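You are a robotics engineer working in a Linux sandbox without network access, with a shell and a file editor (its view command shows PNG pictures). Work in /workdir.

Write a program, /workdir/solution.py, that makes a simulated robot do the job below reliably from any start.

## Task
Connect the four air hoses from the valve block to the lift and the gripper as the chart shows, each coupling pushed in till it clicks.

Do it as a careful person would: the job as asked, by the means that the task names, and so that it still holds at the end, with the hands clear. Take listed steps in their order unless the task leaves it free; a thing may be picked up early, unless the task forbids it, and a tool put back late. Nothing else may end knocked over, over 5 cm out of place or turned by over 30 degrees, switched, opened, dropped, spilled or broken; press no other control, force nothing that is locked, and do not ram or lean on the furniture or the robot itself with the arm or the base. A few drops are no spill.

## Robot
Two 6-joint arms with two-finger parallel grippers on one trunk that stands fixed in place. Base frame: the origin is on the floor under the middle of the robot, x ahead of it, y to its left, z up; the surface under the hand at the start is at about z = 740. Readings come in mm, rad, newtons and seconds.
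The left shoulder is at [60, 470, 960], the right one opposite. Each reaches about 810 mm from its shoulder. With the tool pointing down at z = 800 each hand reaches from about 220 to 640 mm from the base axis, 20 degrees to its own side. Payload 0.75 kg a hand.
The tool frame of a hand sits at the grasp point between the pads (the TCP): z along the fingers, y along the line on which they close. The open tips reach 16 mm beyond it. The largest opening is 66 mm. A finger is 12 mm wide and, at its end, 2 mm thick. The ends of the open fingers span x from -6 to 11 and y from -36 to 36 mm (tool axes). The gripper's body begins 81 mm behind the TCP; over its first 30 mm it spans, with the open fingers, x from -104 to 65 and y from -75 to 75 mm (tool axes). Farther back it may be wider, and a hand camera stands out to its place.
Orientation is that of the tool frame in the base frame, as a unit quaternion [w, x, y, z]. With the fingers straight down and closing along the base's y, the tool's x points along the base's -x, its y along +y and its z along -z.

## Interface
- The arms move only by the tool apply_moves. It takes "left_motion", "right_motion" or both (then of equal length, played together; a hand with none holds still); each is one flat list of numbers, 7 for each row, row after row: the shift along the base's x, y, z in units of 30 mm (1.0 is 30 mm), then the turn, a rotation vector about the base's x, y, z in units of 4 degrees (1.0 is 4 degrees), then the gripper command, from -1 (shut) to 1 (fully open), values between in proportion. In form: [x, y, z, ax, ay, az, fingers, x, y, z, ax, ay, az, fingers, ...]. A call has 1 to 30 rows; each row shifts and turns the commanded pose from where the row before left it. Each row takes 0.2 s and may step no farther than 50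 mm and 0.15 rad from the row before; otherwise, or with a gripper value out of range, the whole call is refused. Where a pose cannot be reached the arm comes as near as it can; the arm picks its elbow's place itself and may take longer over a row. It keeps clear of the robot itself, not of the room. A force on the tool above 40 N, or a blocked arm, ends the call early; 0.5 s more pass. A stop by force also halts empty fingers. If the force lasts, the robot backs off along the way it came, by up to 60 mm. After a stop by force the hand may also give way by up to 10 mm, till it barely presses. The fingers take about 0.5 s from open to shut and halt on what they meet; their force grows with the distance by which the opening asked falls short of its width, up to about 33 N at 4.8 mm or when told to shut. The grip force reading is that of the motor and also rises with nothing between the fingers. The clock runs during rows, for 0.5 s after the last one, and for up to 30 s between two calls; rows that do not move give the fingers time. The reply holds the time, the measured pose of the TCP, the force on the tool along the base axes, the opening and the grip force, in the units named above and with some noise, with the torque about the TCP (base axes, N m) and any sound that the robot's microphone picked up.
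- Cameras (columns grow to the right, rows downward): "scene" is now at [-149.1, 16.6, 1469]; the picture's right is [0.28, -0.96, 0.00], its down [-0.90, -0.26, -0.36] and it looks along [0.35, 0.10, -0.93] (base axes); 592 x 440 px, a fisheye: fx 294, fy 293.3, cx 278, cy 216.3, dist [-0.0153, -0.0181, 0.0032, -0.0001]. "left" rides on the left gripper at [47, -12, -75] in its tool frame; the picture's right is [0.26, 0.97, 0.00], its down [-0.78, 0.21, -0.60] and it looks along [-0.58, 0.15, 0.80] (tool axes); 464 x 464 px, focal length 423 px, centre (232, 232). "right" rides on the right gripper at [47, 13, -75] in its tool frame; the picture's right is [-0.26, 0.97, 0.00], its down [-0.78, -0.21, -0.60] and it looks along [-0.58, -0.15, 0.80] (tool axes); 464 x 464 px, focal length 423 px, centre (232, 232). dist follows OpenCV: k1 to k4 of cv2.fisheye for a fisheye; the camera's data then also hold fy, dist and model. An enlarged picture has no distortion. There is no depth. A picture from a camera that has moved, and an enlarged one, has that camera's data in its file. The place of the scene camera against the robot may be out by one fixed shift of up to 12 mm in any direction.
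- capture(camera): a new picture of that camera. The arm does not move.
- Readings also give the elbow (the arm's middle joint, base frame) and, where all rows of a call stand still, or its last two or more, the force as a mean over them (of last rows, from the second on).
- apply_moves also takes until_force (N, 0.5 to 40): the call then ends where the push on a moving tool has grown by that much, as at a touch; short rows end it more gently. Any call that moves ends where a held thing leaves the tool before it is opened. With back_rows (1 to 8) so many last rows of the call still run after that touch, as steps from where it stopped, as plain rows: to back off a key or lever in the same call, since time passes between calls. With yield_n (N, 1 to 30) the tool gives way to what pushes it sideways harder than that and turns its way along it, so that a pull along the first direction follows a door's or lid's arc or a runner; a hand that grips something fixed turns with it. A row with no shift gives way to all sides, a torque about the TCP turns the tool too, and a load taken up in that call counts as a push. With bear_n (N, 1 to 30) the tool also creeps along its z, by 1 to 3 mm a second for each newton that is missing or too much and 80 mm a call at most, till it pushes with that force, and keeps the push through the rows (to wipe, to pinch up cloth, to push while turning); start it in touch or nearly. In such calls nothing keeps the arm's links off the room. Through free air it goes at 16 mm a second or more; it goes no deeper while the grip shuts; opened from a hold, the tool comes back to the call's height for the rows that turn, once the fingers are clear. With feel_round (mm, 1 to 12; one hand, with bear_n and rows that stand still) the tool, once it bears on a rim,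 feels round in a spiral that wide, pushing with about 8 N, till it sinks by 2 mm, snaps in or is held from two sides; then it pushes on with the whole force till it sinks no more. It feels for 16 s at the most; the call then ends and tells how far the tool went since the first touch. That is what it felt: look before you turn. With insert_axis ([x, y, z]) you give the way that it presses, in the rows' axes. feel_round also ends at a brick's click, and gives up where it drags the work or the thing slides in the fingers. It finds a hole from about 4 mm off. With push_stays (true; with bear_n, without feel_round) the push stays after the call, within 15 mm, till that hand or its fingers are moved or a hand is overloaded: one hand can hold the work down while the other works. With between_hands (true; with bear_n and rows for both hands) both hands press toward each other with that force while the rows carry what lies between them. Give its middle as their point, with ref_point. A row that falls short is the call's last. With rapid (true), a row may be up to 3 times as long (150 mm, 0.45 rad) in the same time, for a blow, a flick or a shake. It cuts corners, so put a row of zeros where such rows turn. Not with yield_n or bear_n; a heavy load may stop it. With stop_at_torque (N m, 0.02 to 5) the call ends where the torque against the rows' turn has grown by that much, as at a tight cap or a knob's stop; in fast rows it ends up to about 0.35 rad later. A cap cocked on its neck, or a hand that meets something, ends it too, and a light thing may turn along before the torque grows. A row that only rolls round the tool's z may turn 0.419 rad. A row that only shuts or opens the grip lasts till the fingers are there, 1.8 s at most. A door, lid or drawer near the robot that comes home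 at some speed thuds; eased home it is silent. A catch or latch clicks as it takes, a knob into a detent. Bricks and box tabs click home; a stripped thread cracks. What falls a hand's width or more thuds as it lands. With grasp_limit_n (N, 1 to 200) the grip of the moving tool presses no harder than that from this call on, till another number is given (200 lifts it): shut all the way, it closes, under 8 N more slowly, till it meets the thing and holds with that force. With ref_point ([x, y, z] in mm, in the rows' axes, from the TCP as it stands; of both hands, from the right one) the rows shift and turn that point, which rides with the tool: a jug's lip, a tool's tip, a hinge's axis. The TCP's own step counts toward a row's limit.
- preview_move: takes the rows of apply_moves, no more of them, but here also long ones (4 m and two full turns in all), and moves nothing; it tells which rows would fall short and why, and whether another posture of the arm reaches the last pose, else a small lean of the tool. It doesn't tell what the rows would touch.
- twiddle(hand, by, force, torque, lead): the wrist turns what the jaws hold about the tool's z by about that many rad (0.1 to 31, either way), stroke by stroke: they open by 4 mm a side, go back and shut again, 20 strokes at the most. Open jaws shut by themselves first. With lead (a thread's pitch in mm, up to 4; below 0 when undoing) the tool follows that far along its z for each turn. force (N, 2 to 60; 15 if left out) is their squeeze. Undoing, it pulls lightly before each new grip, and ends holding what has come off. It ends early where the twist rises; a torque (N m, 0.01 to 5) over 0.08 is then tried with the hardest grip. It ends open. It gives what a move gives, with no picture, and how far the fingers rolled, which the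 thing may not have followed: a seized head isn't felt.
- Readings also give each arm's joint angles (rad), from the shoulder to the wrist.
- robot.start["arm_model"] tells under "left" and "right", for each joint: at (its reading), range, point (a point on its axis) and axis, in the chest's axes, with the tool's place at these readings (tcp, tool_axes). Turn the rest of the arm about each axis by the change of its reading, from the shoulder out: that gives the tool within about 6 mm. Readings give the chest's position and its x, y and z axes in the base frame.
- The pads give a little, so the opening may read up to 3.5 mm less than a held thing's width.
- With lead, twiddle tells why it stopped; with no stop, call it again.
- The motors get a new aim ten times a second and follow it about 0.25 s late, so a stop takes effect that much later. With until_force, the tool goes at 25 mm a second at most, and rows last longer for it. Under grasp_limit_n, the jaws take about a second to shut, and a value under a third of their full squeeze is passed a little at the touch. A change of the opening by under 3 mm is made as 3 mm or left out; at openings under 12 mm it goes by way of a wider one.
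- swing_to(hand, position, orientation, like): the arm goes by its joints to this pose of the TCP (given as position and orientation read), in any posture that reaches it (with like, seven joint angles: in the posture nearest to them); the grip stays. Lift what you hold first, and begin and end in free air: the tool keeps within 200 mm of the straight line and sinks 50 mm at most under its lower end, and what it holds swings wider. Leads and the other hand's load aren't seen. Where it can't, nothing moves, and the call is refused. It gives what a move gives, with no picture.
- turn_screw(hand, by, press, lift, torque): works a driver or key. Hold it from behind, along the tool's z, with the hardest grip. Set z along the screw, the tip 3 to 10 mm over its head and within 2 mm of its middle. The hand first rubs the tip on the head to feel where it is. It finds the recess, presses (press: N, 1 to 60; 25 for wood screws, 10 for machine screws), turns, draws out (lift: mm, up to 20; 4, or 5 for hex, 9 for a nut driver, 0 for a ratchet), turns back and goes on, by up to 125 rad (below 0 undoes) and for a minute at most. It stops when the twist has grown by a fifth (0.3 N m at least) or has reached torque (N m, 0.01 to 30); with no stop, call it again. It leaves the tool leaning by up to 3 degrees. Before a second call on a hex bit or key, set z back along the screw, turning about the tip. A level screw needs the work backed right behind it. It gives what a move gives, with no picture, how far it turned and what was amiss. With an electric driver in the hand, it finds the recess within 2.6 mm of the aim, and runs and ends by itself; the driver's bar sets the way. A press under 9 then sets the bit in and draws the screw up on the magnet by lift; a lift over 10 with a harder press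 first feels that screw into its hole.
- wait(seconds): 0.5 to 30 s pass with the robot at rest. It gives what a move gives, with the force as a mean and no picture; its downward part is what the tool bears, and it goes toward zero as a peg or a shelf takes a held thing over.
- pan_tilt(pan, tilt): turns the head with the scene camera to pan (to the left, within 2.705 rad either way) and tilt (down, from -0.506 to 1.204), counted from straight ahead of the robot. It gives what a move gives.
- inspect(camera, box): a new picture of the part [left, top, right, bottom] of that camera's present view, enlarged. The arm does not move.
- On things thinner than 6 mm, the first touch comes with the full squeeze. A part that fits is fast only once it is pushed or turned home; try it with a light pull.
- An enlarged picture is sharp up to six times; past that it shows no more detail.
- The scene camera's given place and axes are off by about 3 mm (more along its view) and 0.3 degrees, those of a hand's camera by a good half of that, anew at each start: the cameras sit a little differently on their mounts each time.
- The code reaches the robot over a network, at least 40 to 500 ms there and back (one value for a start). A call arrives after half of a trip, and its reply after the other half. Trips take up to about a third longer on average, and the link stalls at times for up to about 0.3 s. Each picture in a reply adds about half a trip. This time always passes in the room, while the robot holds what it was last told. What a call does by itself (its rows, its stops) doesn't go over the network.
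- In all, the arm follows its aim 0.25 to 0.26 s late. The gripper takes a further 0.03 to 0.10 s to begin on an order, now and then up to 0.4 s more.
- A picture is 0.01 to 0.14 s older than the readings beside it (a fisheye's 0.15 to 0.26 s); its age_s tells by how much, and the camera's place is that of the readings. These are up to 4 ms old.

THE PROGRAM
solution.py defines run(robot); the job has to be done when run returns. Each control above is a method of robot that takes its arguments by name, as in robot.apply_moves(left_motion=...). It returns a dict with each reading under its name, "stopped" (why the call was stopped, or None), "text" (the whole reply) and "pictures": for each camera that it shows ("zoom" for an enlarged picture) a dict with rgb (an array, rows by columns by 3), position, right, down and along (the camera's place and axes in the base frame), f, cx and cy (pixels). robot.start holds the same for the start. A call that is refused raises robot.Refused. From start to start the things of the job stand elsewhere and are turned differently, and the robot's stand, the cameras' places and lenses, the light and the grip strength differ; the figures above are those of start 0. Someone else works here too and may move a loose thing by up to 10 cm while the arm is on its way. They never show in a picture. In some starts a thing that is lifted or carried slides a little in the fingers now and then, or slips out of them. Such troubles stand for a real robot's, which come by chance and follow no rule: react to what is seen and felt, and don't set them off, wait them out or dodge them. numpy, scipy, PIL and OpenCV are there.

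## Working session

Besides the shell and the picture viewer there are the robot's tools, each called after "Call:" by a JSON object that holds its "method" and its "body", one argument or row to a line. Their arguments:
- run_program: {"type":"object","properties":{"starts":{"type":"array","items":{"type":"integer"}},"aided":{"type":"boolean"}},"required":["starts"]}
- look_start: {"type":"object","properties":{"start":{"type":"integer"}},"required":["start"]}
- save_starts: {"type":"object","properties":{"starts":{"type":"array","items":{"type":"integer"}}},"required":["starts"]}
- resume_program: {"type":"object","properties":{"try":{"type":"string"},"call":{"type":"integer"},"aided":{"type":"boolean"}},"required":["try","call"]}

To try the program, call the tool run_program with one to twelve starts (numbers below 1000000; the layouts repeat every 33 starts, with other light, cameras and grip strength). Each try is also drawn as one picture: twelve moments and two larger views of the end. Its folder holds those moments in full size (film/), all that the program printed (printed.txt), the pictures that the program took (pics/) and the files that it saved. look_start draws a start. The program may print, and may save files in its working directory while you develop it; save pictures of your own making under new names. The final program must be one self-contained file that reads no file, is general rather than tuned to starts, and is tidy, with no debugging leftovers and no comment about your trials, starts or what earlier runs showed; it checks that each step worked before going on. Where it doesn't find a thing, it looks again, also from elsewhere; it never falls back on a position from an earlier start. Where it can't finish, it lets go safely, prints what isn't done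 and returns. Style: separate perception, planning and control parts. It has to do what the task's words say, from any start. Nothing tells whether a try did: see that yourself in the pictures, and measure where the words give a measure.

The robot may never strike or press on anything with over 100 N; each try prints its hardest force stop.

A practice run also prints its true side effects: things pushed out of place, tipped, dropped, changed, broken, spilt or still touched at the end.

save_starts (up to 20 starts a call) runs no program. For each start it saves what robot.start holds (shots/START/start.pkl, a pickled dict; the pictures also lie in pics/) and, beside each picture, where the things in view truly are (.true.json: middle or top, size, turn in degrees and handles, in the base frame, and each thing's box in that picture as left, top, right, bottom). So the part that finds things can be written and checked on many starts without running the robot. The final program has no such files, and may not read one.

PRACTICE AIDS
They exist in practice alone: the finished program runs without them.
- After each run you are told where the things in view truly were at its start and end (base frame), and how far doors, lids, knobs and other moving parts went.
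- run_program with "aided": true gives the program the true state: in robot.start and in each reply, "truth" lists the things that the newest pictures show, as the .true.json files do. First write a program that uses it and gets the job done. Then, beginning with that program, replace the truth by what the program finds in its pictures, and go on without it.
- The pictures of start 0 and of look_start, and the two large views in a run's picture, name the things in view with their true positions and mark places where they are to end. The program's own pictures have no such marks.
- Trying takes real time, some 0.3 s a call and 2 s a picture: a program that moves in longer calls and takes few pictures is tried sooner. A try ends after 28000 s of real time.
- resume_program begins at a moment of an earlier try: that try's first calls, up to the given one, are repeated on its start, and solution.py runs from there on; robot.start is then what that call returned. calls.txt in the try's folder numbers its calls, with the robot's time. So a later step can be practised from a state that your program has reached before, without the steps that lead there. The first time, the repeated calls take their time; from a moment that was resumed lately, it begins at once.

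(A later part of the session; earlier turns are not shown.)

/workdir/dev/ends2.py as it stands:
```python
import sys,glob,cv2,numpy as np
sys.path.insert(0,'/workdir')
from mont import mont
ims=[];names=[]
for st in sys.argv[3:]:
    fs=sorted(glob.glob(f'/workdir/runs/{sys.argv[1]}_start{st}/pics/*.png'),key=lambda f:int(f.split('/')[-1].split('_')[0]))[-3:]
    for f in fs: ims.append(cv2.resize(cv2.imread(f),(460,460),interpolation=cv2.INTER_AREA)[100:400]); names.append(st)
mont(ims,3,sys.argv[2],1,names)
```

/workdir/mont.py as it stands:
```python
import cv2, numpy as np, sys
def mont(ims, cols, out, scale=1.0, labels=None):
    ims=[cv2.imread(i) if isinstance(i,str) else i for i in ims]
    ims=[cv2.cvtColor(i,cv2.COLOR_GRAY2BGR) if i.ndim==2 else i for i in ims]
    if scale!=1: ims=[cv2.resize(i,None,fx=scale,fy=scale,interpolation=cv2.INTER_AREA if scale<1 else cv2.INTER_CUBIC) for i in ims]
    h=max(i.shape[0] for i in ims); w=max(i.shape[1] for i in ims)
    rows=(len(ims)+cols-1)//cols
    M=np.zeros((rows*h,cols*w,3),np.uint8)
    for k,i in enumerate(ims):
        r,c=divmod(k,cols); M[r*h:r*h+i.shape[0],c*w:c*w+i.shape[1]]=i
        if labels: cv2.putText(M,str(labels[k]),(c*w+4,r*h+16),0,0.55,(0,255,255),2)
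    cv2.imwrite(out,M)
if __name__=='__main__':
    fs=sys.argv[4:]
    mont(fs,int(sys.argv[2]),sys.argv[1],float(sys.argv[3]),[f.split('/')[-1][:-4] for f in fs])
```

Call:
{"method": "run_program", "body": {
  "starts": [334,335,336,337,338,340,350,352,354,356,359,361]
}}

```text
start 334: the program ran to its end; ended at 1079 s after 470 calls; force stops 0; side effects: none; picture: runs/045_start334/film.png
truly, at the start (base frame, mm): yellow hose middle [450.0, 277.0, 743.0]; yellow coupling middle [354.0, 334.0, 746.0], turned -107.0 degrees; yellow coupling middle [338.0, 284.0, 746.0], turned -107.0 degrees; green hose middle [371.0, -168.0, 743.0]; green coupling middle [262.0, -143.0, 746.0], turned -89.0 degrees; green coupling middle [262.0, -195.0, 746.0], turned -89.0 degrees; blue hose middle [357.0, 373.0, 746.0]; blue coupling middle [247.0, 355.0, 746.0], turned -65.0 degrees; blue coupling middle [269.0, 308.0, 746.0], turned -65.0 degrees; red hose middle [364.0, -309.0, 743.0]; red coupling middle [252.0, -305.0, 746.0], turned -79.0 degrees; red coupling middle [262.0, -356.0, 746.0], turned -79.0 degrees; hose chart middle [687.0, 151.0, 873.0], turned -101.0 degrees
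truly, at the end (base frame, mm): yellow hose middle [373.0, 104.0, 813.0]; yellow coupling middle [289.0, 156.0, 808.0], turned 68.0 degrees; yellow coupling middle [434.0, 135.0, 808.0], turned -149.0 degrees; green hose middle [363.0, 135.0, 812.0]; green coupling middle [289.0, 212.0, 808.0], turned 80.0 degrees; green coupling middle [434.0, 85.0, 808.0], turned -84.0 degrees; blue hose middle [395.0, -30.0, 815.0]; blue coupling middle [434.0, 35.0, 807.0], turned -102.0 degrees; blue coupling middle [289.0, -64.0, 808.0], turned 92.0 degrees; red hose middle [336.0, 42.0, 860.0]; red coupling middle [434.0, -15.0, 808.0], turned -17.0 degrees; red coupling middle [289.0, -7.0, 808.0], turned 115.0 degrees; yellow agar plate middle [389.0, -857.0, 754.0], turned -77.0 degrees; blue-capped pot middle [479.0, -857.0, 781.0], turned -90.0 degrees
All four hoses are connected.

start 335: the program ran to its end; ended at 1201 s after 550 calls; force stops 0; side effects: none; picture: runs/045_start335/film.png
truly, at the start (base frame, mm): yellow hose middle [463.0, 312.0, 743.0]; yellow coupling middle [365.0, 366.0, 746.0], turned -105.0 degrees; yellow coupling middle [351.0, 316.0, 746.0], turned -105.0 degrees; green hose middle [446.0, -306.0, 743.0]; green coupling middle [335.0, -318.0, 746.0], turned -70.0 degrees; green coupling middle [353.0, -367.0, 746.0], turned -70.0 degrees; blue hose middle [490.0, 185.0, 743.0]; blue coupling middle [381.0, 208.0, 746.0], turned -89.0 degrees; blue coupling middle [382.0, 156.0, 746.0], turned -89.0 degrees; red hose middle [406.0, -538.0, 743.0]; red coupling middle [315.0, -473.0, 746.0], turned -112.0 degrees; red coupling middle [295.0, -521.0, 746.0], turned -112.0 degrees; hose chart middle [750.0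, -60.0, 873.0], turned -86.0 degrees
truly, at the end (base frame, mm): yellow hose middle [415.0, -61.0, 827.0]; yellow coupling middle [339.0, 6.0, 808.0], turned 79.0 degrees; yellow coupling middle [484.0, -15.0, 808.0], turned -162.0 degrees; green hose middle [451.0, 23.0, 833.0]; green coupling middle [339.0, 62.0, 808.0], turned 160.0 degrees; green coupling middle [484.0, -65.0, 808.0], turned -81.0 degrees; blue hose middle [445.0, -190.0, 820.0]; blue coupling middle [484.0, -115.0, 808.0], turned -128.0 degrees; blue coupling middle [339.0, -214.0, 807.0], turned 28.0 degrees; red hose middle [425.0, -109.0, 820.0]; red coupling middle [484.0, -165.0, 808.0], turned -34.0 degrees; red coupling middle [339.0, -158.0, 808.0], turned 153.0 degrees
All four hoses are connected.

start 336: the program ran to its end; ended at 870 s after 397 calls; force stops 0; side effects: none; picture: runs/045_start336/film.png
truly, at the start (base frame, mm): yellow hose middle [515.0, 454.0, 743.0]; green hose middle [472.0, -312.0, 743.0]; green coupling middle [386.0, -241.0, 746.0], turned -117.0 degrees; green coupling middle [363.0, -287.0, 746.0], turned -117.0 degrees; blue hose middle [490.0, 262.0, 743.0]; blue coupling middle [422.0, 269.0, 746.0], turned -100.0 degrees; blue coupling middle [413.0, 218.0, 746.0], turned -100.0 degrees; red hose middle [429.0, -424.0, 743.0]; red coupling middle [349.0, -346.0, 746.0], turned -121.0 degrees; red coupling middle [323.0, -391.0, 746.0], turned -121.0 degrees; hose chart middle [641.0, 123.0, 873.0], turned -81.0 degrees
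truly, at the end (base frame, mm): yellow hose middle [412.0, 40.0, 825.0]; yellow coupling middle [339.0, 106.0, 808.0], turned 49.0 degrees; yellow coupling middle [484.0, 85.0, 808.0], turned -157.0 degrees; green hose middle [434.0, 115.0, 816.0]; green coupling middle [484.0, 35.0, 808.0], turned -21.0 degrees; blue hose middle [429.0, -85.0, 820.0]; blue coupling middle [484.0, -15.0, 808.0], turned 22.0 degrees; red hose middle [429.0, -26.0, 818.0]; red coupling middle [339.0, -58.0, 808.0], turned 140.0 degrees; red coupling middle [484.0, -65.0, 808.0], turned -23.0 degrees
All four hoses are connected.

start 337: the program ran to its end; ended at 1160 s after 487 calls; force stops 0; side effects: none; picture: runs/045_start337/film.png
truly, at the start (base frame, mm): yellow hose middle [471.0, 380.0, 743.0]; yellow coupling middle [368.0, 336.0, 746.0], turned -54.0 degrees; yellow coupling middle [399.0, 294.0, 746.0], turned -54.0 degrees; green hose middle [338.0, -306.0, 743.0]; green coupling middle [233.0, -345.0, 746.0], turned -57.0 degrees; green coupling middle [262.0, -388.0, 746.0], turned -57.0 degrees; blue hose middle [341.0, 189.0, 743.0]; blue coupling middle [230.0, 199.0, 746.0], turned -82.0 degrees; blue coupling middle [237.0, 147.0, 746.0], turned -82.0 degrees; red hose middle [437.0, -495.0, 743.0]; red coupling middle [347.0, -427.0, 746.0], turned -114.0 degrees; red coupling middle [327.0, -475.0, 746.0], turned -114.0 degrees; hose chart middle [624.0, 46.0, 873.0], turned -80.0 degrees
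truly, at the end (base frame, mm): yellow hose middle [385.0, -31.0, 825.0]; yellow coupling middle [434.0, -15.0, 808.0], turned 168.0 degrees; yellow coupling middle [289.0, 6.0, 808.0], turned 66.0 degrees; green hose middle [398.0, 20.0, 828.0]; green coupling middle [289.0, 62.0, 808.0], turned 149.0 degrees; green coupling middle [434.0, -65.0, 808.0], turned -83.0 degrees; blue hose middle [395.0, -181.0, 819.0]; blue coupling middle [433.0, -115.0, 809.0], turned -98.0 degrees; red hose middle [382.0, -116.0, 820.0]; red coupling middle [434.0, -165.0, 808.0], turned -60.0 degrees; red coupling middle [289.0, -158.0, 808.0], turned 120.0 degrees
blue hose: a coupling isn't seated
All four hoses are connected.

start 338: the program ran to its end; ended at 880 s after 400 calls; force stops 0; side effects: none; picture: runs/045_start338/film.png
truly, at the start (base frame, mm): yellow hose middle [455.0, 217.0, 743.0]; yellow coupling middle [377.0, 298.0, 746.0], turned -123.0 degrees; yellow coupling middle [350.0, 254.0, 746.0], turned -119.0 degrees; green hose middle [444.0, -393.0, 743.0]; green coupling middle [332.0, -388.0, 746.0], turned -107.0 degrees; blue hose middle [463.0, 143.0, 744.0]; blue coupling middle [357.0, 170.0, 746.0], turned -92.0 degrees; blue coupling middle [352.0, 122.0, 746.0], turned -89.0 degrees; red hose middle [481.0, -572.0, 743.0]; red coupling middle [405.0, -490.0, 746.0], turned -124.0 degrees
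truly, at the end (base frame, mm): yellow hose middle [428.0, -38.0, 825.0]; yellow coupling middle [484.0, -15.0, 808.0], turned -167.0 degrees; green hose middle [452.0, 23.0, 835.0]; green coupling middle [339.0, 62.0, 808.0], turned 159.0 degrees; green coupling middle [484.0, -65.0, 808.0], turned -85.0 degrees; blue hose middle [442.0, -186.0, 820.0]; blue coupling middle [484.0, -115.0, 808.0], turned -130.0 degrees; blue coupling middle [339.0, -215.0, 808.0], turned 82.0 degrees; red hose middle [433.0, -120.0, 817.0]; red coupling middle [484.0, -165.0, 808.0], turned -64.0 degrees; red coupling middle [339.0, -158.0, 808.0], turned 94.0 degrees
All four hoses are connected.

start 340: the program ran to its end; ended at 904 s after 378 calls; force stops 0; side effects: none; picture: runs/045_start340/film.png
truly, at the start (base frame, mm): yellow hose middle [430.0, 322.0, 743.0]; yellow coupling middle [352.0, 402.0, 746.0], turned -123.0 degrees; yellow coupling middle [324.0, 359.0, 746.0], turned -123.0 degrees; green hose middle [419.0, -309.0, 743.0]; green coupling middle [323.0, -252.0, 746.0], turned -108.0 degrees; green coupling middle [307.0, -301.0, 746.0], turned -108.0 degrees; blue hose middle [563.0, 242.0, 743.0]; blue coupling middle [453.0, 217.0, 746.0], turned -64.0 degrees; blue coupling middle [476.0, 171.0, 746.0], turned -64.0 degrees; red hose middle [525.0, -444.0, 743.0]; red coupling middle [431.0, -383.0, 746.0], turned -109.0 degrees; red coupling middle [414.0, -432.0, 746.0], turned -109.0 degrees; hose chart middle [785.0, -26.0, 873.0], turned -99.0 degrees
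truly, at the end (base frame, mm): yellow hose middle [465.0, 136.0, 842.0]; yellow coupling middle [389.0, 106.0, 808.0], turned -23.0 degrees; yellow coupling middle [534.0, 85.0, 808.0], turned -154.0 degrees; green hose middle [502.0, 125.0, 842.0]; green coupling middle [389.0, 162.0, 808.0], turned 170.0 degrees; green coupling middle [534.0, 35.0, 808.0], turned -65.0 degrees; blue hose middle [501.0, -92.0, 829.0]; blue coupling middle [534.0, -15.0, 808.0], turned -101.0 degrees; blue coupling middle [389.0, -114.0, 808.0], turned 27.0 degrees; red hose middle [462.0, -99.0, 836.0]; red coupling middle [534.0, -65.0, 808.0], turned -25.0 degrees; red coupling middle [389.0, -58.0, 808.0], turned -175.0 degrees
All four hoses are connected.

start 350: the program ran to its end; ended at 1021 s after 406 calls; force stops 0; side effects: none; picture: runs/045_start350/film.png
truly, at the start (base frame, mm): yellow hose middle [359.0, 352.0, 743.0]; yellow coupling middle [249.0, 375.0, 746.0], turned -88.0 degrees; yellow coupling middle [250.0, 323.0, 746.0], turned -88.0 degrees; green hose middle [502.0, -313.0, 743.0]; green coupling middle [407.0, -282.0, 746.0], turned -91.0 degrees; green coupling middle [406.0, -334.0, 746.0], turned -91.0 degrees; blue hose middle [445.0, 249.0, 743.0]; blue coupling middle [334.0, 259.0, 746.0], turned -82.0 degrees; blue coupling middle [341.0, 208.0, 746.0], turned -82.0 degrees; red hose middle [392.0, -420.0, 743.0]; red coupling middle [298.0, -361.0, 746.0], turned -109.0 degrees; red coupling middle [281.0, -410.0, 746.0], turned -109.0 degrees; hose chart middle [711.0, -154.0, 873.0], turned -110.0 degrees
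truly, at the end (base frame, mm): yellow hose middle [435.0, 84.0, 834.0]; yellow coupling middle [484.0, 35.0, 808.0], turned -35.0 degrees; green hose middle [399.0, 61.0, 829.0]; green coupling middle [484.0, -15.0, 808.0], turned -104.0 degrees; green coupling middle [339.0, 112.0, 808.0], turned 159.0 degrees; blue hose middle [446.0, -136.0, 819.0]; blue coupling middle [484.0, -65.0, 808.0], turned -116.0 degrees; blue coupling middle [339.0, -164.0, 808.0], turned 26.0 degrees; red hose middle [426.0, -56.0, 828.0]; red coupling middle [484.0, -115.0, 808.0], turned -29.0 degrees; red coupling middle [339.0, -108.0, 808.0], turned 124.0 degrees
All four hoses are connected.

start 352: the program ran to its end; ended at 976 s after 392 calls; force stops 0; side effects: none; picture: runs/045_start352/film.png
truly, at the start (base frame, mm): yellow hose middle [468.0, 392.0, 744.0]; yellow coupling middle [391.0, 478.0, 746.0], turned -127.0 degrees; yellow coupling middle [368.0, 434.0, 746.0], turned -127.0 degrees; green hose middle [460.0, -190.0, 743.0]; green coupling middle [355.0, -152.0, 746.0], turned -97.0 degrees; green coupling middle [349.0, -204.0, 746.0], turned -97.0 degrees; blue hose middle [428.0, 317.0, 744.0]; blue coupling middle [317.0, 314.0, 746.0], turned -78.0 degrees; blue coupling middle [330.0, 264.0, 746.0], turned -75.0 degrees; red hose middle [533.0, -361.0, 743.0]; red coupling middle [421.0, -361.0, 746.0], turned -76.0 degrees
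truly, at the end (base frame, mm): yellow hose middle [454.0, 186.0, 829.0]; yellow coupling middle [389.0, 156.0, 808.0], turned -17.0 degrees; yellow coupling middle [534.0, 135.0, 808.0], turned -150.0 degrees; green hose middle [496.0, 173.0, 831.0]; green coupling middle [389.0, 212.0, 808.0], turned 108.0 degrees; green coupling middle [534.0, 85.0, 808.0], turned -56.0 degrees; blue hose middle [501.0, -40.0, 827.0]; blue coupling middle [534.0, 35.0, 808.0], turned -102.0 degrees; blue coupling middle [389.0, -64.0, 808.0], turned 12.0 degrees; red hose middle [481.0, 34.0, 820.0]; red coupling middle [389.0, -8.0, 808.0], turned -154.0 degrees; red coupling middle [534.0, -15.0, 808.0], turned -21.0 degrees
All four hoses are connected.

start 354: the program ran to its end; ended at 1031 s after 453 calls; force stops 0; side effects: none; picture: runs/045_start354/film.png
truly, at the start (base frame, mm): yellow hose middle [473.0, 433.0, 743.0]; yellow coupling middle [362.0, 426.0, 746.0], turned -73.0 degrees; yellow coupling middle [377.0, 376.0, 746.0], turned -73.0 degrees; green hose middle [491.0, -298.0, 743.0]; green coupling middle [391.0, -247.0, 746.0], turned -104.0 degrees; green coupling middle [379.0, -298.0, 746.0], turned -104.0 degrees; blue hose middle [511.0, 205.0, 743.0]; blue coupling middle [408.0, 204.0, 746.0], turned -91.0 degrees; blue coupling middle [408.0, 152.0, 746.0], turned -91.0 degrees; red hose middle [519.0, -446.0, 743.0]; red coupling middle [409.0, -426.0, 746.0], turned -87.0 degrees; red coupling middle [412.0, -478.0, 746.0], turned -87.0 degrees; hose chart middle [673.0, -1.0, 873.0], turned -83.0 degrees
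truly, at the end (base frame, mm): yellow hose middle [429.0, 92.0, 836.0]; yellow coupling middle [339.0, 56.0, 807.0], turned -166.0 degrees; yellow coupling middle [484.0, 35.0, 808.0], turned 25.0 degrees; green hose middle [452.0, 76.0, 846.0]; green coupling middle [339.0, 112.0, 808.0], turned 156.0 degrees; green coupling middle [484.0, -15.0, 808.0], turned -74.0 degrees; blue hose middle [449.0, -134.0, 824.0]; blue coupling middle [484.0, -65.0, 808.0], turned -115.0 degrees; blue coupling middle [339.0, -164.0, 808.0], turned 18.0 degrees; red hose middle [417.0, -56.0, 823.0]; red coupling middle [484.0, -115.0, 808.0], turned -29.0 degrees; red coupling middle [339.0, -108.0, 808.0], turned 148.0 degrees
All four hoses are connected.

start 356: the program ran to its end; ended at 990 s after 427 calls; force stops 0; side effects: none; picture: runs/045_start356/film.png
truly, at the start (base frame, mm): yellow hose middle [457.0, 469.0, 743.0]; yellow coupling middle [346.0, 456.0, 746.0], turned -70.0 degrees; yellow coupling middle [364.0, 407.0, 746.0], turned -70.0 degrees; green hose middle [466.0, -294.0, 743.0]; green coupling middle [371.0, -234.0, 746.0], turned -109.0 degrees; green coupling middle [354.0, -284.0, 746.0], turned -109.0 degrees; blue hose middle [370.0, 274.0, 743.0]; blue coupling middle [258.0, 271.0, 746.0], turned -75.0 degrees; blue coupling middle [272.0, 221.0, 746.0], turned -75.0 degrees; red hose middle [405.0, -470.0, 743.0]; red coupling middle [334.0, -384.0, 746.0], turned -127.0 degrees; red coupling middle [302.0, -425.0, 746.0], turned -127.0 degrees; hose chart middle [629.0, 123.0, 873.0], turned -85.0 degrees
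truly, at the end (base frame, mm): yellow hose middle [368.0, 47.0, 815.0]; yellow coupling middle [289.0, 106.0, 808.0], turned 56.0 degrees; yellow coupling middle [434.0, 85.0, 808.0], turned -156.0 degrees; green hose middle [394.0, 114.0, 819.0]; green coupling middle [289.0, 162.0, 808.0], turned 138.0 degrees; green coupling middle [434.0, 35.0, 808.0], turned -62.0 degrees; blue hose middle [398.0, -89.0, 826.0]; blue coupling middle [434.0, -15.0, 808.0], turned -103.0 degrees; blue coupling middle [289.0, -114.0, 808.0], turned 29.0 degrees; red hose middle [388.0, -51.0, 826.0]; red coupling middle [434.0, -65.0, 808.0], turned -24.0 degrees
green hose: a coupling isn't seated
All four hoses are connected.

start 359: the program ran to its end; ended at 1096 s after 536 calls; force stops 0; side effects: none; picture: runs/045_start359/film.png
truly, at the start (base frame, mm): yellow hose middle [359.0, 473.0, 743.0]; green hose middle [453.0, -288.0, 743.0]; green coupling middle [350.0, -244.0, 746.0], turned -100.0 degrees; green coupling middle [341.0, -295.0, 746.0], turned -100.0 degrees; blue hose middle [366.0, 351.0, 743.0]; blue coupling middle [259.0, 316.0, 746.0], turned -58.0 degrees; blue coupling middle [287.0, 272.0, 746.0], turned -58.0 degrees; red hose middle [432.0, -439.0, 743.0]; red coupling middle [348.0, -365.0, 746.0], turned -118.0 degrees; red coupling middle [323.0, -411.0, 746.0], turned -118.0 degrees; hose chart middle [661.0, -39.0, 873.0], turned -91.0 degrees
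truly, at the end (base frame, mm): yellow hose middle [371.0, 53.0, 814.0]; yellow coupling middle [289.0, 106.0, 808.0], turned 57.0 degrees; yellow coupling middle [434.0, 85.0, 808.0], turned -125.0 degrees; green hose middle [379.0, 97.0, 824.0]; green coupling middle [289.0, 162.0, 808.0], turned 141.0 degrees; green coupling middle [434.0, 35.0, 808.0], turned -63.0 degrees; blue hose middle [391.0, -83.0, 820.0]; blue coupling middle [434.0, -15.0, 808.0], turned -105.0 degrees; blue coupling middle [289.0, -114.0, 808.0], turned 87.0 degrees; red hose middle [388.0, -52.0, 825.0]; red coupling middle [434.0, -65.0, 808.0], turned -24.0 degrees
red hose: stopped in row 13 (right hand): the held thing left the tool; the commanded pose is now the measured one
All four hoses are connected.

start 361: the program ran to its end; ended at 956 s after 418 calls; force stops 0; side effects: none; picture: runs/045_start361/film.png
truly, at the start (base frame, mm): yellow hose middle [546.0, 468.0, 743.0]; yellow coupling middle [438.0, 496.0, 746.0], turned -91.0 degrees; yellow coupling middle [437.0, 444.0, 746.0], turned -91.0 degrees; green hose middle [372.0, -246.0, 743.0]; green coupling middle [260.0, -244.0, 746.0], turned -78.0 degrees; green coupling middle [271.0, -295.0, 746.0], turned -78.0 degrees; blue hose middle [532.0, 351.0, 743.0]; blue coupling middle [422.0, 331.0, 746.0], turned -66.0 degrees; blue coupling middle [442.0, 284.0, 746.0], turned -66.0 degrees; red hose middle [353.0, -441.0, 743.0]; red coupling middle [272.0, -364.0, 746.0], turned -120.0 degrees; red coupling middle [246.0, -409.0, 746.0], turned -120.0 degrees; hose chart middle [712.0, 7.0, 873.0], turned -77.0 degrees
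truly, at the end (base frame, mm): yellow hose middle [410.0, 38.0, 828.0]; yellow coupling middle [339.0, 106.0, 808.0], turned 30.0 degrees; yellow coupling middle [484.0, 85.0, 808.0], turned -154.0 degrees; green hose middle [444.0, 125.0, 824.0]; green coupling middle [339.0, 162.0, 808.0], turned 162.0 degrees; green coupling middle [484.0, 35.0, 808.0], turned -13.0 degrees; blue hose middle [450.0, -92.0, 830.0]; blue coupling middle [484.0, -15.0, 808.0], turned -102.0 degrees; blue coupling middle [339.0, -114.0, 808.0], turned 18.0 degrees; red hose middle [440.0, -50.0, 826.0]; red coupling middle [484.0, -65.0, 808.0], turned -28.0 degrees
All four hoses are connected.
```

```bash
cd /workdir; python3 dev/ends2.py 045 tmp/e2.png 336 338 350;  python3 dev/ends2.py 045 tmp/e3.png 356 359 361; ls runs/045_start337/pics | grep png | tr '\n' ' ' | sed 's/_zoom.png//g;s/.png//g'; echo; awk '{printf "%s:%d:%s ", $1,$2,substr($4,1,2)}' runs/045_start337/calls.txt | sed 's/:ap//g' | cut -c1-7000; python3 - <<'E'
import cv2,glob,sys
from mont import mont
fs=sorted(glob.glob('runs/045_start337/pics/*.png'),key=lambda f:int(f.split('/')[-1].split('_')[0]))[-8:]
mont([cv2.resize(cv2.imread(f),(400,400),interpolation=cv2.INTER_AREA) for f in fs],4,'tmp/e1.png',1,[f.split('/')[-1] for f in fs])
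E
```

```text
000_left 000_right 000_scene 007_scene 008 009 010 011 012 015_left 018_left 020_left 023_left 027_left 033_right 035_right 038_right 040_right 044_right 047 048 049 050 053_right 055_right 059 073 075 078 080 083 085 088 090 093_left 095_left 099 107 108 113 114 125 131 135 136 151 152 163 164 176 182 187 188 189 190 192_left 194_left 198 207 209 211 214_right 216_right 219 226 227 231 232 234 235 246 251 255 256 267 268 282 293 299 300 301 302 304_left 306_left 309 318 320 323 325_right 327_right 330 336 338 342 343 345 346 357 362 366 367 379 383 384 385 386 388_right 391_right 394 403 406 408 410 412_left 414_left 417 425 426 430 431 433 434 445 446 448 449 461 462 472 473 483 489 493 494 506 511 515 516 517 521 525 538 539 540 
1:0:sw 2:1:sw 3:7 4:9:pa 5:10:wa 6:10:ca 7:11:in 8:11:in 9:12:in 10:13:in 11:13:in 12:19 13:20:ca 14:25 15:25:ca 16:29 17:29:ca 18:35 19:35:ca 20:39 21:43 22:44:ca 23:49 24:54 25:58 26:59:ca 27:63 28:63:ca 29:68 30:69:ca 31:72 32:72:ca 33:77 34:81 35:82:ca 36:86 37:86:in 38:87:in 39:87:in 40:88:in 41:94 42:94:ca 43:98 44:98:ca 45:103 46:107 47:107:in 48:110 49:112 50:114 51:115 52:120 53:126 54:130 55:134 56:141:wa 57:142:in 58:145:wa 59:145:in 60:149:wa 61:150:in 62:154:wa 63:154:in 64:158:wa 65:158:in 66:162:wa 67:163:in 68:167:wa 69:167:in 70:171:wa 71:171:in 72:177 73:177:ca 74:183 75:183:ca 76:190 77:192 78:192:in 79:195 80:197 81:200 82:202 83:203 84:208 85:209:in 86:209:in 87:215 88:219 89:221 90:221:in 91:222:in 92:225 93:227 94:228 95:230 96:232 97:233 98:235 99:237 100:238 101:239:in 102:241 103:253 104:259 105:259:in 106:266 107:270 108:272 109:272:in 110:273:in 111:276 112:279 113:281 114:284 115:285 116:287 117:289 118:290 119:292 120:294 121:296 122:298 123:299:in 124:299:in 125:302 126:304 127:306 128:307 129:309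 130:310 131:312 132:315 133:317 134:317:in 135:318:in 136:321 137:323 138:325 139:327 140:328 141:330 142:332 143:333 144:335 145:337 146:337:in 147:339 148:341 149:343 150:344 151:345:in 152:347 153:359 154:363 155:364:in 156:364:in 157:365:in 158:365:in 159:372 160:372:ca 161:376 162:376:ca 163:384 164:388 165:389:in 166:391 167:394 168:396 169:400 170:407 171:411 172:418:wa 173:418:in 174:422:wa 175:422:in 176:426:wa 177:426:in 178:432 179:432:ca 180:438 181:438:ca 182:445 183:447 184:447:in 185:450 186:452 187:454 188:456 189:461 190:461:in 191:462:in 192:468 193:472 194:475 195:475:in 196:476:in 197:479 198:479:in 199:480:in 200:483 201:484 202:486 203:488 204:489 205:491 206:493 207:494 208:496 209:496:in 210:499 211:510 212:514 213:514:in 214:519 215:523 216:525 217:526:in 218:527:in 219:529 220:531 221:533 222:535 223:536 224:538 225:539 226:542 227:544 228:545:in 229:546:in 230:548 231:551 232:553 233:556 234:557 235:559 236:561 237:562 238:564 239:566 240:567 241:569 242:569:in 243:572 244:573 245:575 246:576 247:578 248:580 249:581 250:583 251:585 252:586 253:587:in 254:589 255:602 256:607 257:611 258:611:in 259:612:in 260:613:in 261:613:in 262:619 263:619:ca 264:623 265:623:ca 266:628 267:633 268:633:in 269:636 270:638 271:640 272:645 273:651 274:657 275:664:wa 276:664:in 277:668:wa 278:668:in 279:672:wa 280:673:in 281:679 282:679:ca 283:684 284:685:ca 285:691 286:693 287:694:in 288:697 289:699 290:701 291:703 292:708 293:708:in 294:709:in 295:715 296:719 297:721 298:722:in 299:723:in 300:725 301:726:in 302:727:in 303:729 304:732 305:733 306:735 307:737 308:738 309:740 310:742 311:743 312:745 313:745:in 314:748 315:760 316:765 317:765:in 318:771 319:775 320:777 321:777:in 322:778:in 323:781 324:783 325:785 326:787 327:789 328:790 329:792 330:794 331:795 332:797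 333:797:in 334:799 335:811 336:817 337:817:in 338:818:in 339:818:in 340:819:in 341:825 342:825:ca 343:829 344:829:ca 345:835 346:839 347:839:in 348:842 349:845 350:846 351:848 352:852 353:858 354:864 355:871:wa 356:871:in 357:875:wa 358:875:in 359:879:wa 360:879:in 361:884:wa 362:884:in 363:890 364:890:ca 365:896 366:896:ca 367:903 368:905 369:905:in 370:908 371:910 372:913 373:915 374:916 375:921 376:922:in 377:922:in 378:928 379:932 380:934 381:935:in 382:935:in 383:938 384:939:in 385:939:in 386:942 387:945 388:946 389:948 390:950 391:951 392:953 393:955 394:957 395:959 396:960:in 397:960:in 398:963 399:963:in 400:964:in 401:967 402:970 403:971 404:973 405:975 406:976 407:978 408:980 409:982 410:985 411:985:in 412:986:in 413:988 414:990 415:992 416:994 417:995 418:997 419:999 420:1001 421:1003 422:1004:in 423:1005:in 424:1007 425:1009 426:1011 427:1013 428:1014 429:1016 430:1018 431:1019 432:1021 433:1021:in 434:1024 435:1035 436:1039 437:1043 438:1044:in 439:1050 440:1053 441:1056 442:1056:in 443:1057:in 444:1060 445:1062 446:1064 447:1066 448:1067 449:1069 450:1071 451:1072 452:1074 453:1075 454:1077 455:1077:in 456:1080 457:1081 458:1083 459:1083:in 460:1085 461:1097 462:1101 463:1102:in 464:1102:in 465:1103:in 466:1108 467:1112 468:1116 469:1116:in 470:1119 471:1122 472:1123 473:1124:in 474:1126 475:1128 476:1129 477:1131 478:1132 479:1134 480:1136 481:1138 482:1150 483:1154 484:1158 485:1158:in 486:1159:in 487:1159:in 
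```

View /workdir/tmp/e1.png

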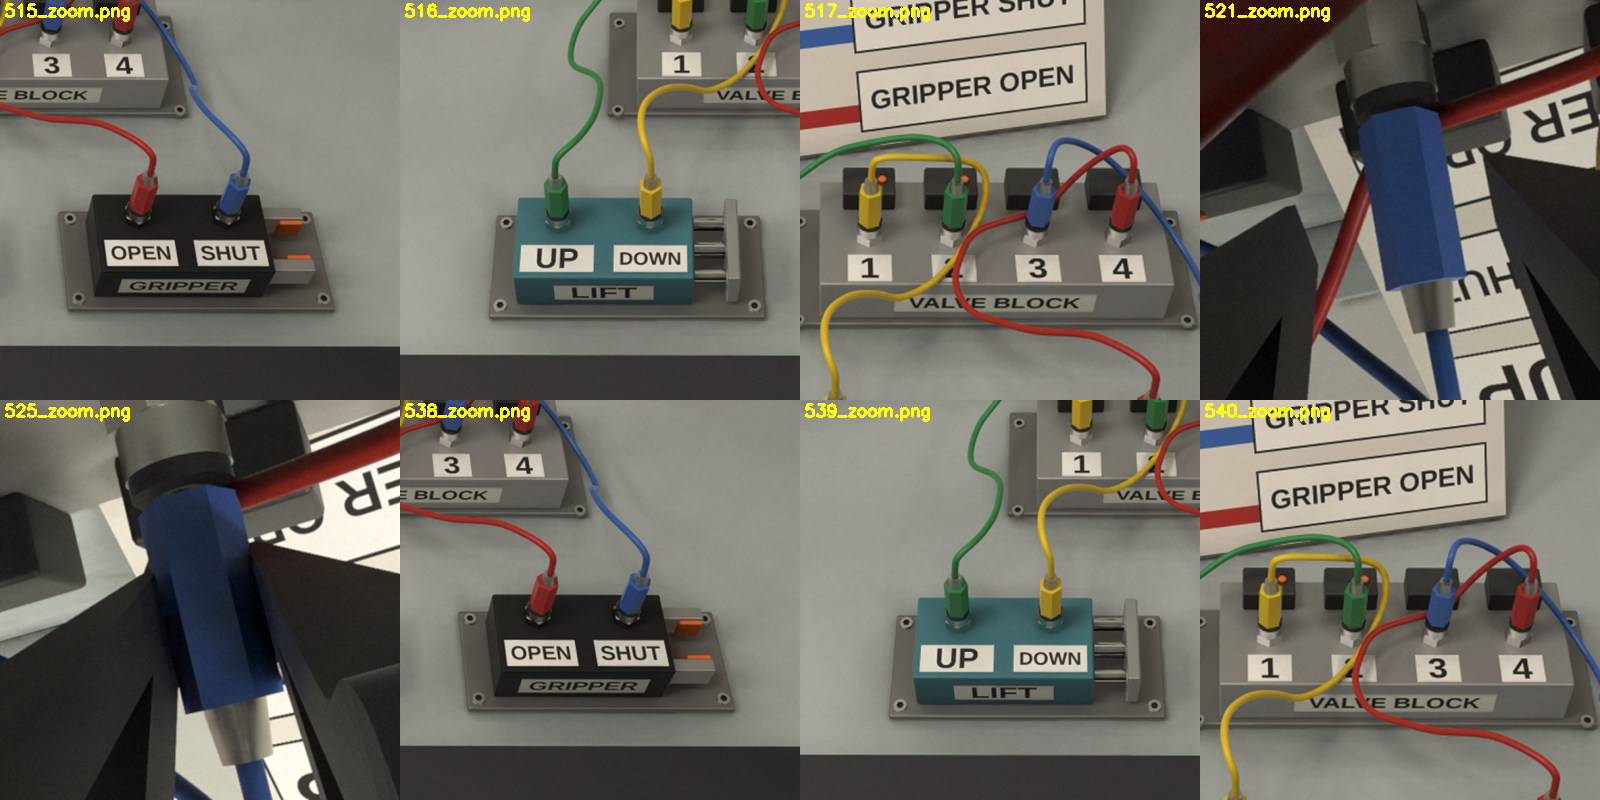

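View /workdir/tmp/e2.png

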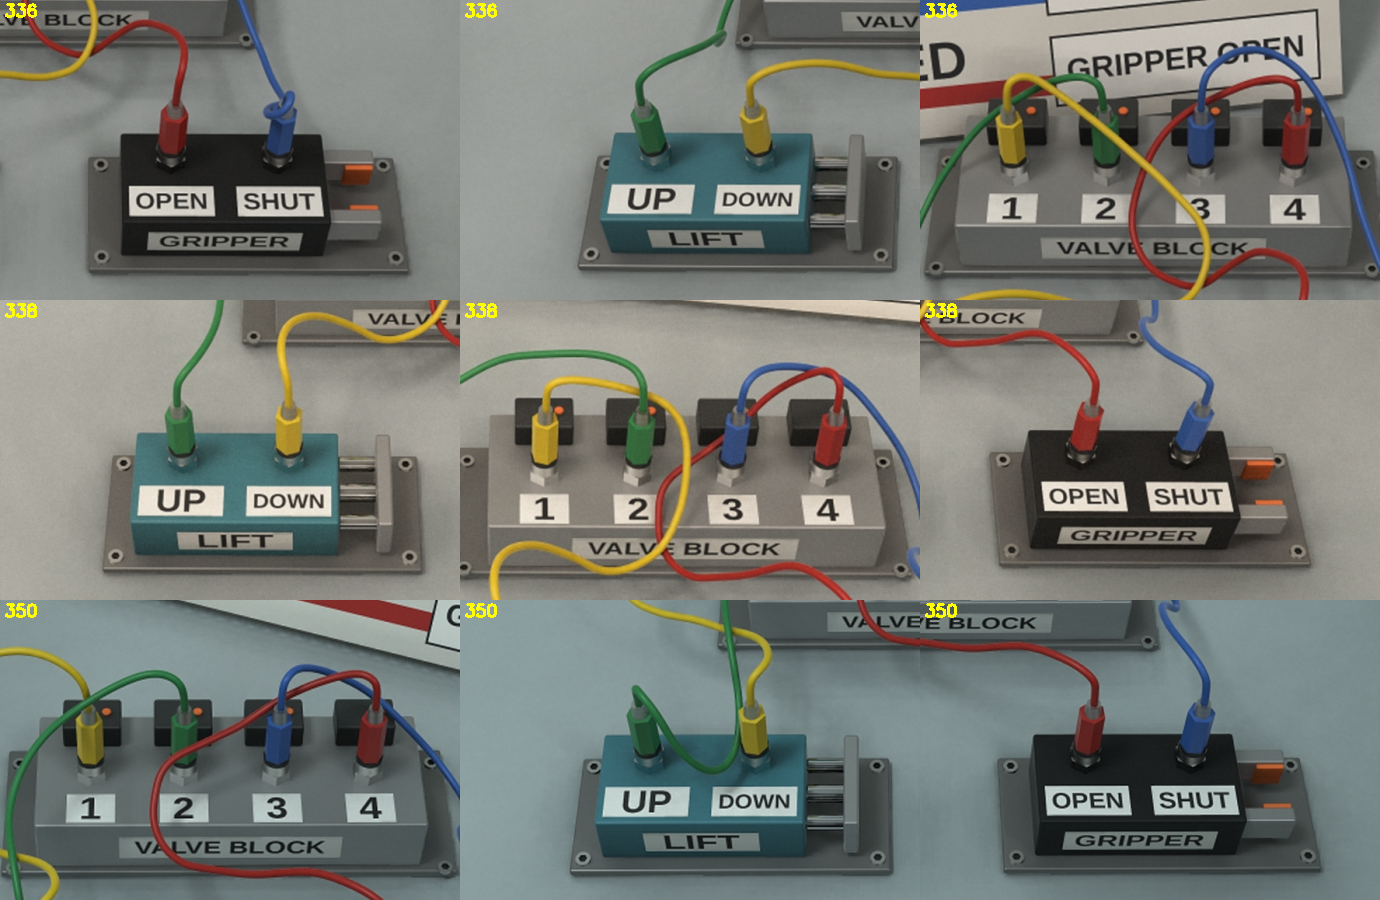

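View /workdir/tmp/e3.png

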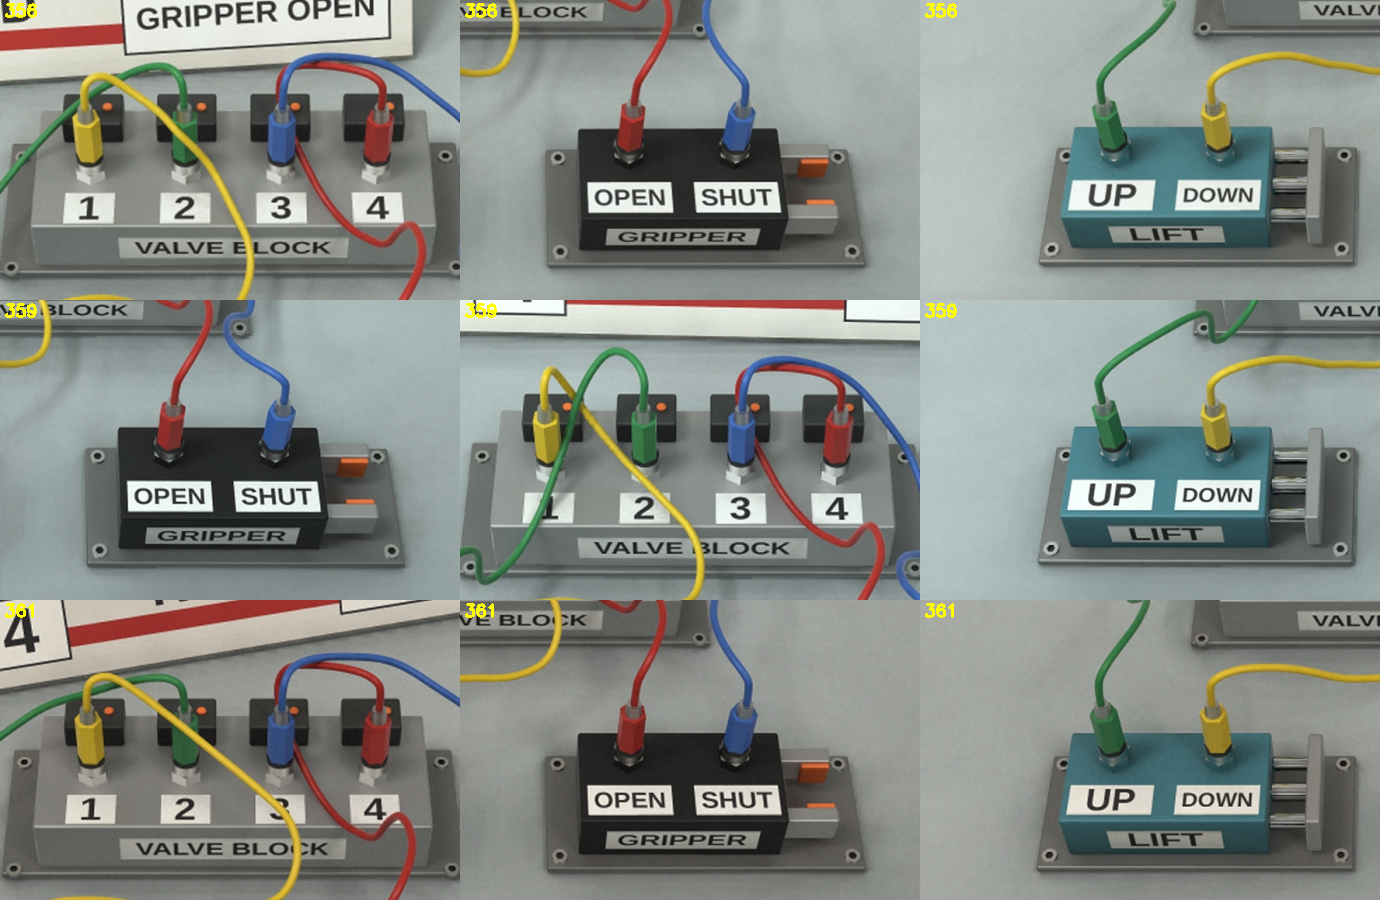

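```bash
cd /workdir && python3 - <<'E'
import cv2,glob,sys
from mont import mont
fs=[f'runs/045_start337/pics/{n}_zoom.png' for n in (187,255,256,267,268,282,293,299)]
mont([cv2.resize(cv2.imread(f),(380,380),interpolation=cv2.INTER_AREA) for f in fs],4,'tmp/e1.png',1,[f.split('/')[-1] for f in fs])
E
grep -n "def hose_across" -A14 src/d_hoses.py; grep -n "def sweep" -A22 src/e_plan.py; grep -n "def insertion" -A22 src/e_plan.py; grep -n "def upright_pose" -A12 src/*.py; python3 dev/depths.py 037 032
```

```text
141:def hose_across(view, colour, points):
142-    """Whether a hose of another colour shows at some of these points."""
143-    return np.mean(sample(other_colours(view, colour), view.project(points)) > 0.9) > 0.08
144-
145-
146-def thick_patches(view, colour, scale):
147-    """Middles of the patches of a colour that are about as big as a coupling, the likeliest first."""
148-    mask = cv2.morphologyEx(colour_mask(view, colour), cv2.MORPH_CLOSE, np.ones((3, 3), np.uint8))
149-    depth = cv2.distanceTransform(mask, cv2.DIST_L2, 5) / scale
150-    count, labels, stats, middles = cv2.connectedComponentsWithStats(np.uint8(depth > 3.6))
151-    areas = stats[:, cv2.CC_STAT_AREA] / scale ** 2
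152-    fitting = [i for i in range(1, count) if 6 < areas[i] < 520 and depth[labels == i].max() < 11]
153-    return [middles[i] for i in sorted(fitting, key=lambda i: abs(np.log(areas[i] / 150)))]
154-
155-
249:    def sweep(self, hand, held, heading, socket, stroke, room):
250-        """Postures that take the nipple up from a socket, along a stroke (higher where there is no room) and back."""
251-        def lowest_over(point):
252-            poses = (upright_pose(held, heading, point + rise * UP) for rise in range(0, 15, 3))
253-            postures = (self.kinematics[hand].solve(*pose, 0.03) for pose in poses)
254-            free = (q for q in postures if q is not None and room.ease(self.spheres(hand, q, held=held)) > 0.2)
255-            return next(free, None)
256-
257-        way_up = [(0, 0, 12), (0, 0, 45)]
258-        corners = socket + [*way_up, (*stroke[0][:2], 45), *stroke, (*stroke[-1][:2], 45), *way_up[::-1]]
259-        points = np.vstack([np.linspace(a, b, int(norm(b - a) / 8) + 2)[1:] for a, b in zip(corners, corners[1:])])
260-        path = list(itertools.takewhile(lambda q: q is not None, map(lowest_over, points)))
261-        return path if len(path) == len(points) else path + path[::-1]
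262-
263-    def pairing(self, holds, sockets):
264-        """The best share-out of the sockets, as (cost, hand, port, heading) for each, the easiest first.
265-
266-        `holds` gives, for each hand, the ways in which it does or could hold a coupling."""
267-        def step(hand, port):
268-            room = self.room.with_couplings_in(socket for other, socket in sockets.items() if other != port)
269-            cost, heading = min((self.insertion(hand, held, sockets[port], room) for held in holds[hand]),
270-                                key=lambda option: option[0])
271-            return cost, hand, port, heading
228:    def insertion(self, hand, held, socket, room, only=None):
229-        """(cost, heading) of the best way to push the held coupling into the socket; or of one heading `only`."""
230-        kinematics, stand, best = self.kinematics[hand], Room([ROBOT_STAND]), (HOPELESS, None)
231-        if not pluggable(held):
232-            return best
233-        straight = heading_of(socket - kinematics.shoulder)
234-        for heading in straight + np.arange(-70, 71, 5) * DEG if only is None else [only]:
235-            position, axes = upright_pose(held, heading, socket - NIPPLE_LENGTH * UP)
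236-            postures = [kinematics.solve(position + shift, axes, 0.05)
237-                        for shift in (0, -50 * axes[:, 2], 60 * UP, (HOVER_HEIGHT + NIPPLE_LENGTH) * UP)]
238-            if any(q is None for q in postures) or np.ptp([q[3] for q in postures]) > 1.5:
239-                continue
240-            spheres = np.array([self.spheres(hand, q, RELEASE_OPENING) for q in postures])
241-            # The command for a push lies well below the hand; it has to be off the robot's stand and within reach.
242-            ease = min(room.ease(spheres), stand.ease(spheres[0] - [0, 0, 35, 0]))
243-            leeway = min(kinematics.leeway(q) for q in postures)
244-            if ease > 0.2 and (only is not None or kinematics.high[1] - postures[0][1] > 0.11):
245-                cost = abs(heading - straight) + 6 * shortfall(ease, 1.2) ** 2 + 6 * shortfall(leeway, 0.35) ** 2
246-                best = min(best, (cost, heading))
247-        return best
248-
249-    def sweep(self, hand, held, heading, socket, stroke, room):
250-        """Postures that take the nipple up from a socket, along a stroke (higher where there is no room) and back."""
src/e_plan.py:151:def upright_pose(held, heading, tip):
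src/e_plan.py-152-    """The tool's pose that stands the held coupling upright with its nipple at `tip`."""
src/e_plan.py-153-    axes = tool_axes(heading, 55 * DEG)
src/e_plan.py-154-    axes = turn_between(axes @ held.axis, -UP) @ axes
src/e_plan.py-155-    return tip - axes @ held.tip, axes
src/e_plan.py-156-
src/e_plan.py-157-
src/e_plan.py-158-class Planner:
src/e_plan.py-159-    """Chooses postures and paths; it moves nothing."""
src/e_plan.py-160-
src/e_plan.py-161-    BULGES = [np.array([swing, -back, fold, 0, 0, 0]) for swing, back, fold in
src/e_plan.py-162-              [(0, 0, 0), (0, 0.15, 0), (0, 0.3, 0.3), (0, 0.3, 0), (0, -0.2, -0.4), (0.25, 0.1, 0), (-0.25, 0.1, 0),
src/e_plan.py-163-               (0, 0.5, 0), (0, 0.6, 0.5), (0, 0.3, -0.3), (0.5, 0.3, 0.4), (0.8, 0.2, 0.5)]]
231: | s0 2T5T | s2 s2 2T5T | s1 2T5T | s1 4F s4 2T6T | s3 s3 2T5T | s1 2T6T | s3 s3 2T6T | s1 2T4T
234: | s3 2T5T | s1 3T5T | s1 3T6T | s5 4F s6 4F s5 4T13T | s2 4F s2 2T6T | s2 4T5T | s1 | s6 | s4 | s1 | s4 | s7 | s3 | s5 s1 2T16F s1 2T6T | s1 4F s1 2T5T
235: | s2 4F s2 2T6T | s1 2T5T | s1 2T5T | s1 4F s2 2T14T | s2 2T5T | s1 4F s1 2T5T | s2 2T6T | s1 2T6T
239: | s3 2T5T | s1 2T5T | s3 2T2F s3 4F s3 2T16F s2 4F s6 4F s2 4F s2 4F s3 4T16F s5 3T16F | s5 4F s3 4F s2 2T9T | s1 2T6T | s1 2T5T | s2 4F s2 3T6T | s0 2T6T | s1 2T6T
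240: | s1 2T8T | s3 2T5T | s2 2T5T | s4 s2 2T6T | s3 4T6T | s1 2T5T | s2 s3 3T6T | s0 2T5T
243: | s3 s3 2T5T | s2 3T10T | s2 3T8T | s1 4F s0 2T6T | s2 2T6T | s1 2T6T | | s2 4F s2 4F s6 2T5T | s1 2T5T
245: | s2 3T6T | s0 2T6T | s2 2T16F s2 4F s2 3T16F s2 2T15F s6 4F s2 4F s1 4F s2 4F s6 4F s3 4F s7 4F s4 4F s5 4F s3 2T16F s2 4F s4 4F | s1 4F s2 4F s2 4F s3 4F s1 4F s3 4F s2 4F s2 4F s2 4F s2 4F s1 4F s2 4F s2 4F s5 2T2F s2 4F s2 4F | s2 4F s2 2T6T | s2 4F s2 2T5T | s2 2T6T | s1 3T6T
250: | s1 s1 2T5T | s2 2T5T | s1 2T5T | s2 s1 2T16F s1 3T5T | s3 2T5T | s1 2T5T | s3 2T6T | s1 s1 2T5T
252: | s3 s3 2T5T | s4 2T6T | s1 4F s1 4F s2 2T5T | s2 2T5T | s5 4F s5 2T5T | s1 3T5T | s5 s5 4F s4 s8 4F s7 s5 3T5T | s1 4F s2 4F s1 4F s2 4F s1 4F s2 4F s1 4F s2 4F s2 2T5T
258: | s2 4F s2 4F s2 4F s2 2T5T | s1 2T6T | s1 2T5T | s2 4F s1 4F s1 2T5T | s2 2T6T | s1 4F s1 3T6T | s4 4F s2 2T5T | s1 3T5T
261: | s1 3T6T | s2 4F s2 4F s2 4F s2 4F s1 4F s2 4F s1 4F s1 4F s3 4F s3 2T6T | s1 4F s1 4F s1 4F s1 4F s1 4F s1 4F s1 4F s1 4F s1 4F s1 4F s1 2T6T | s1 4F s1 4F s1 4F s1 4F s2 2T5T | s2 s1 3T5T | s1 2T6T | s2 4F | s2 4F | s2 4F s3 2T6T | s1 4F s1 4F s1 4F s1 3T5T
263: | s2 2T5T | s1 2T5T | s1 s1 2T5T | s2 4F s2 2T6T | s1 s1 4T12T | s1 4F s1 2T5T | s6 s2 4F s6 2T6T | s1 3T5T
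265: | s1 4F s1 2T6T | s2 3T6T | s1 2T6T | s1 2T5T | s1 2T6T | s3 2T6T | s2 4F s3 2T6T | s0 2T5T
266: | s2 3T5T | s2 3T6T | s1 s1 2T6T | s0 4F s1 2T5T | s3 s1 2T5T | s1 2T5T | s1 2T5T | s1 2T5T
275: | s2 s2 2T5T | s2 3T6T | s2 s2 2T16F s2 s3 2T6T | s1 2T6T | s1 2T6T | s1 s1 2T5T | s2 2T6T | s1 s1 2T6T
277: | s2 4F s1 3T5T | s1 2T5T | s1 3T6T | s1 2T6T | s1 2T6T | s1 2T8T | s2 2T6T | s1 2T5T
278: | s2 s1 2T5T | s1 4F s1 4F s1 4F s1 2T5T | s6 s2 2T6T | s1 2T4T | s2 2T5T | s1 3T5T | s2 3T6T | s0 2T5T
279: | s2 4F s2 4F s2 2T6T | s2 2T5T | s2 s2 2T6T | s1 4F s1 2T5T | s2 s2 4F s2 2T5T | s2 4F s1 2T6T | s6 s3 2T5T | s1 2T6T
280: | s2 s1 3T8T | s2 2T5T | s2 s1 3T6T | s3 2T5T | s3 3T5T | s1 2T5T | s7 s3 2T5T | s1 4F s1 2T6T
281: | s1 2T6T | s2 4F s2 4F s3 4F s3 4F s2 4F s2 2T5T | s1 4F s1 3T8T | s1 2T6T | s3 4F s4 3T6T | s0 4F s1 2T6T | s3 4F s3 2T9T | s1 4T8T
282: | s2 3T6T | s0 4F s3 4F s1 4F s0 2T5T | s1 2T4T | s6 s2 2T6T | s1 2T6T | s1 2T6T | s2 s0 4F s5 2T6T | s1 2T5T
287: | s2 4F s2 4F s3 2T6T | s1 2T5T | s1 2T5T | s2 3T6T | s2 s2 3T13T | s1 3T5T | s2 2T6T | s1 2T4T
289: | s2 4F s2 4F s2 4F s2 2T6T | s1 2T5T | s2 2T6T | s1 2T5T | s1 4F s1 3T6T | s3 2T5T | s3 2T5T | s2 4F s2 2T5T
292: | s2 s2 2T6T | s1 2T6T | s2 3T8T | s1 4F s1 2T5T | s1 2T5T | s1 s1 2T5T | s4 s1 3T5T | s0 2T5T
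```

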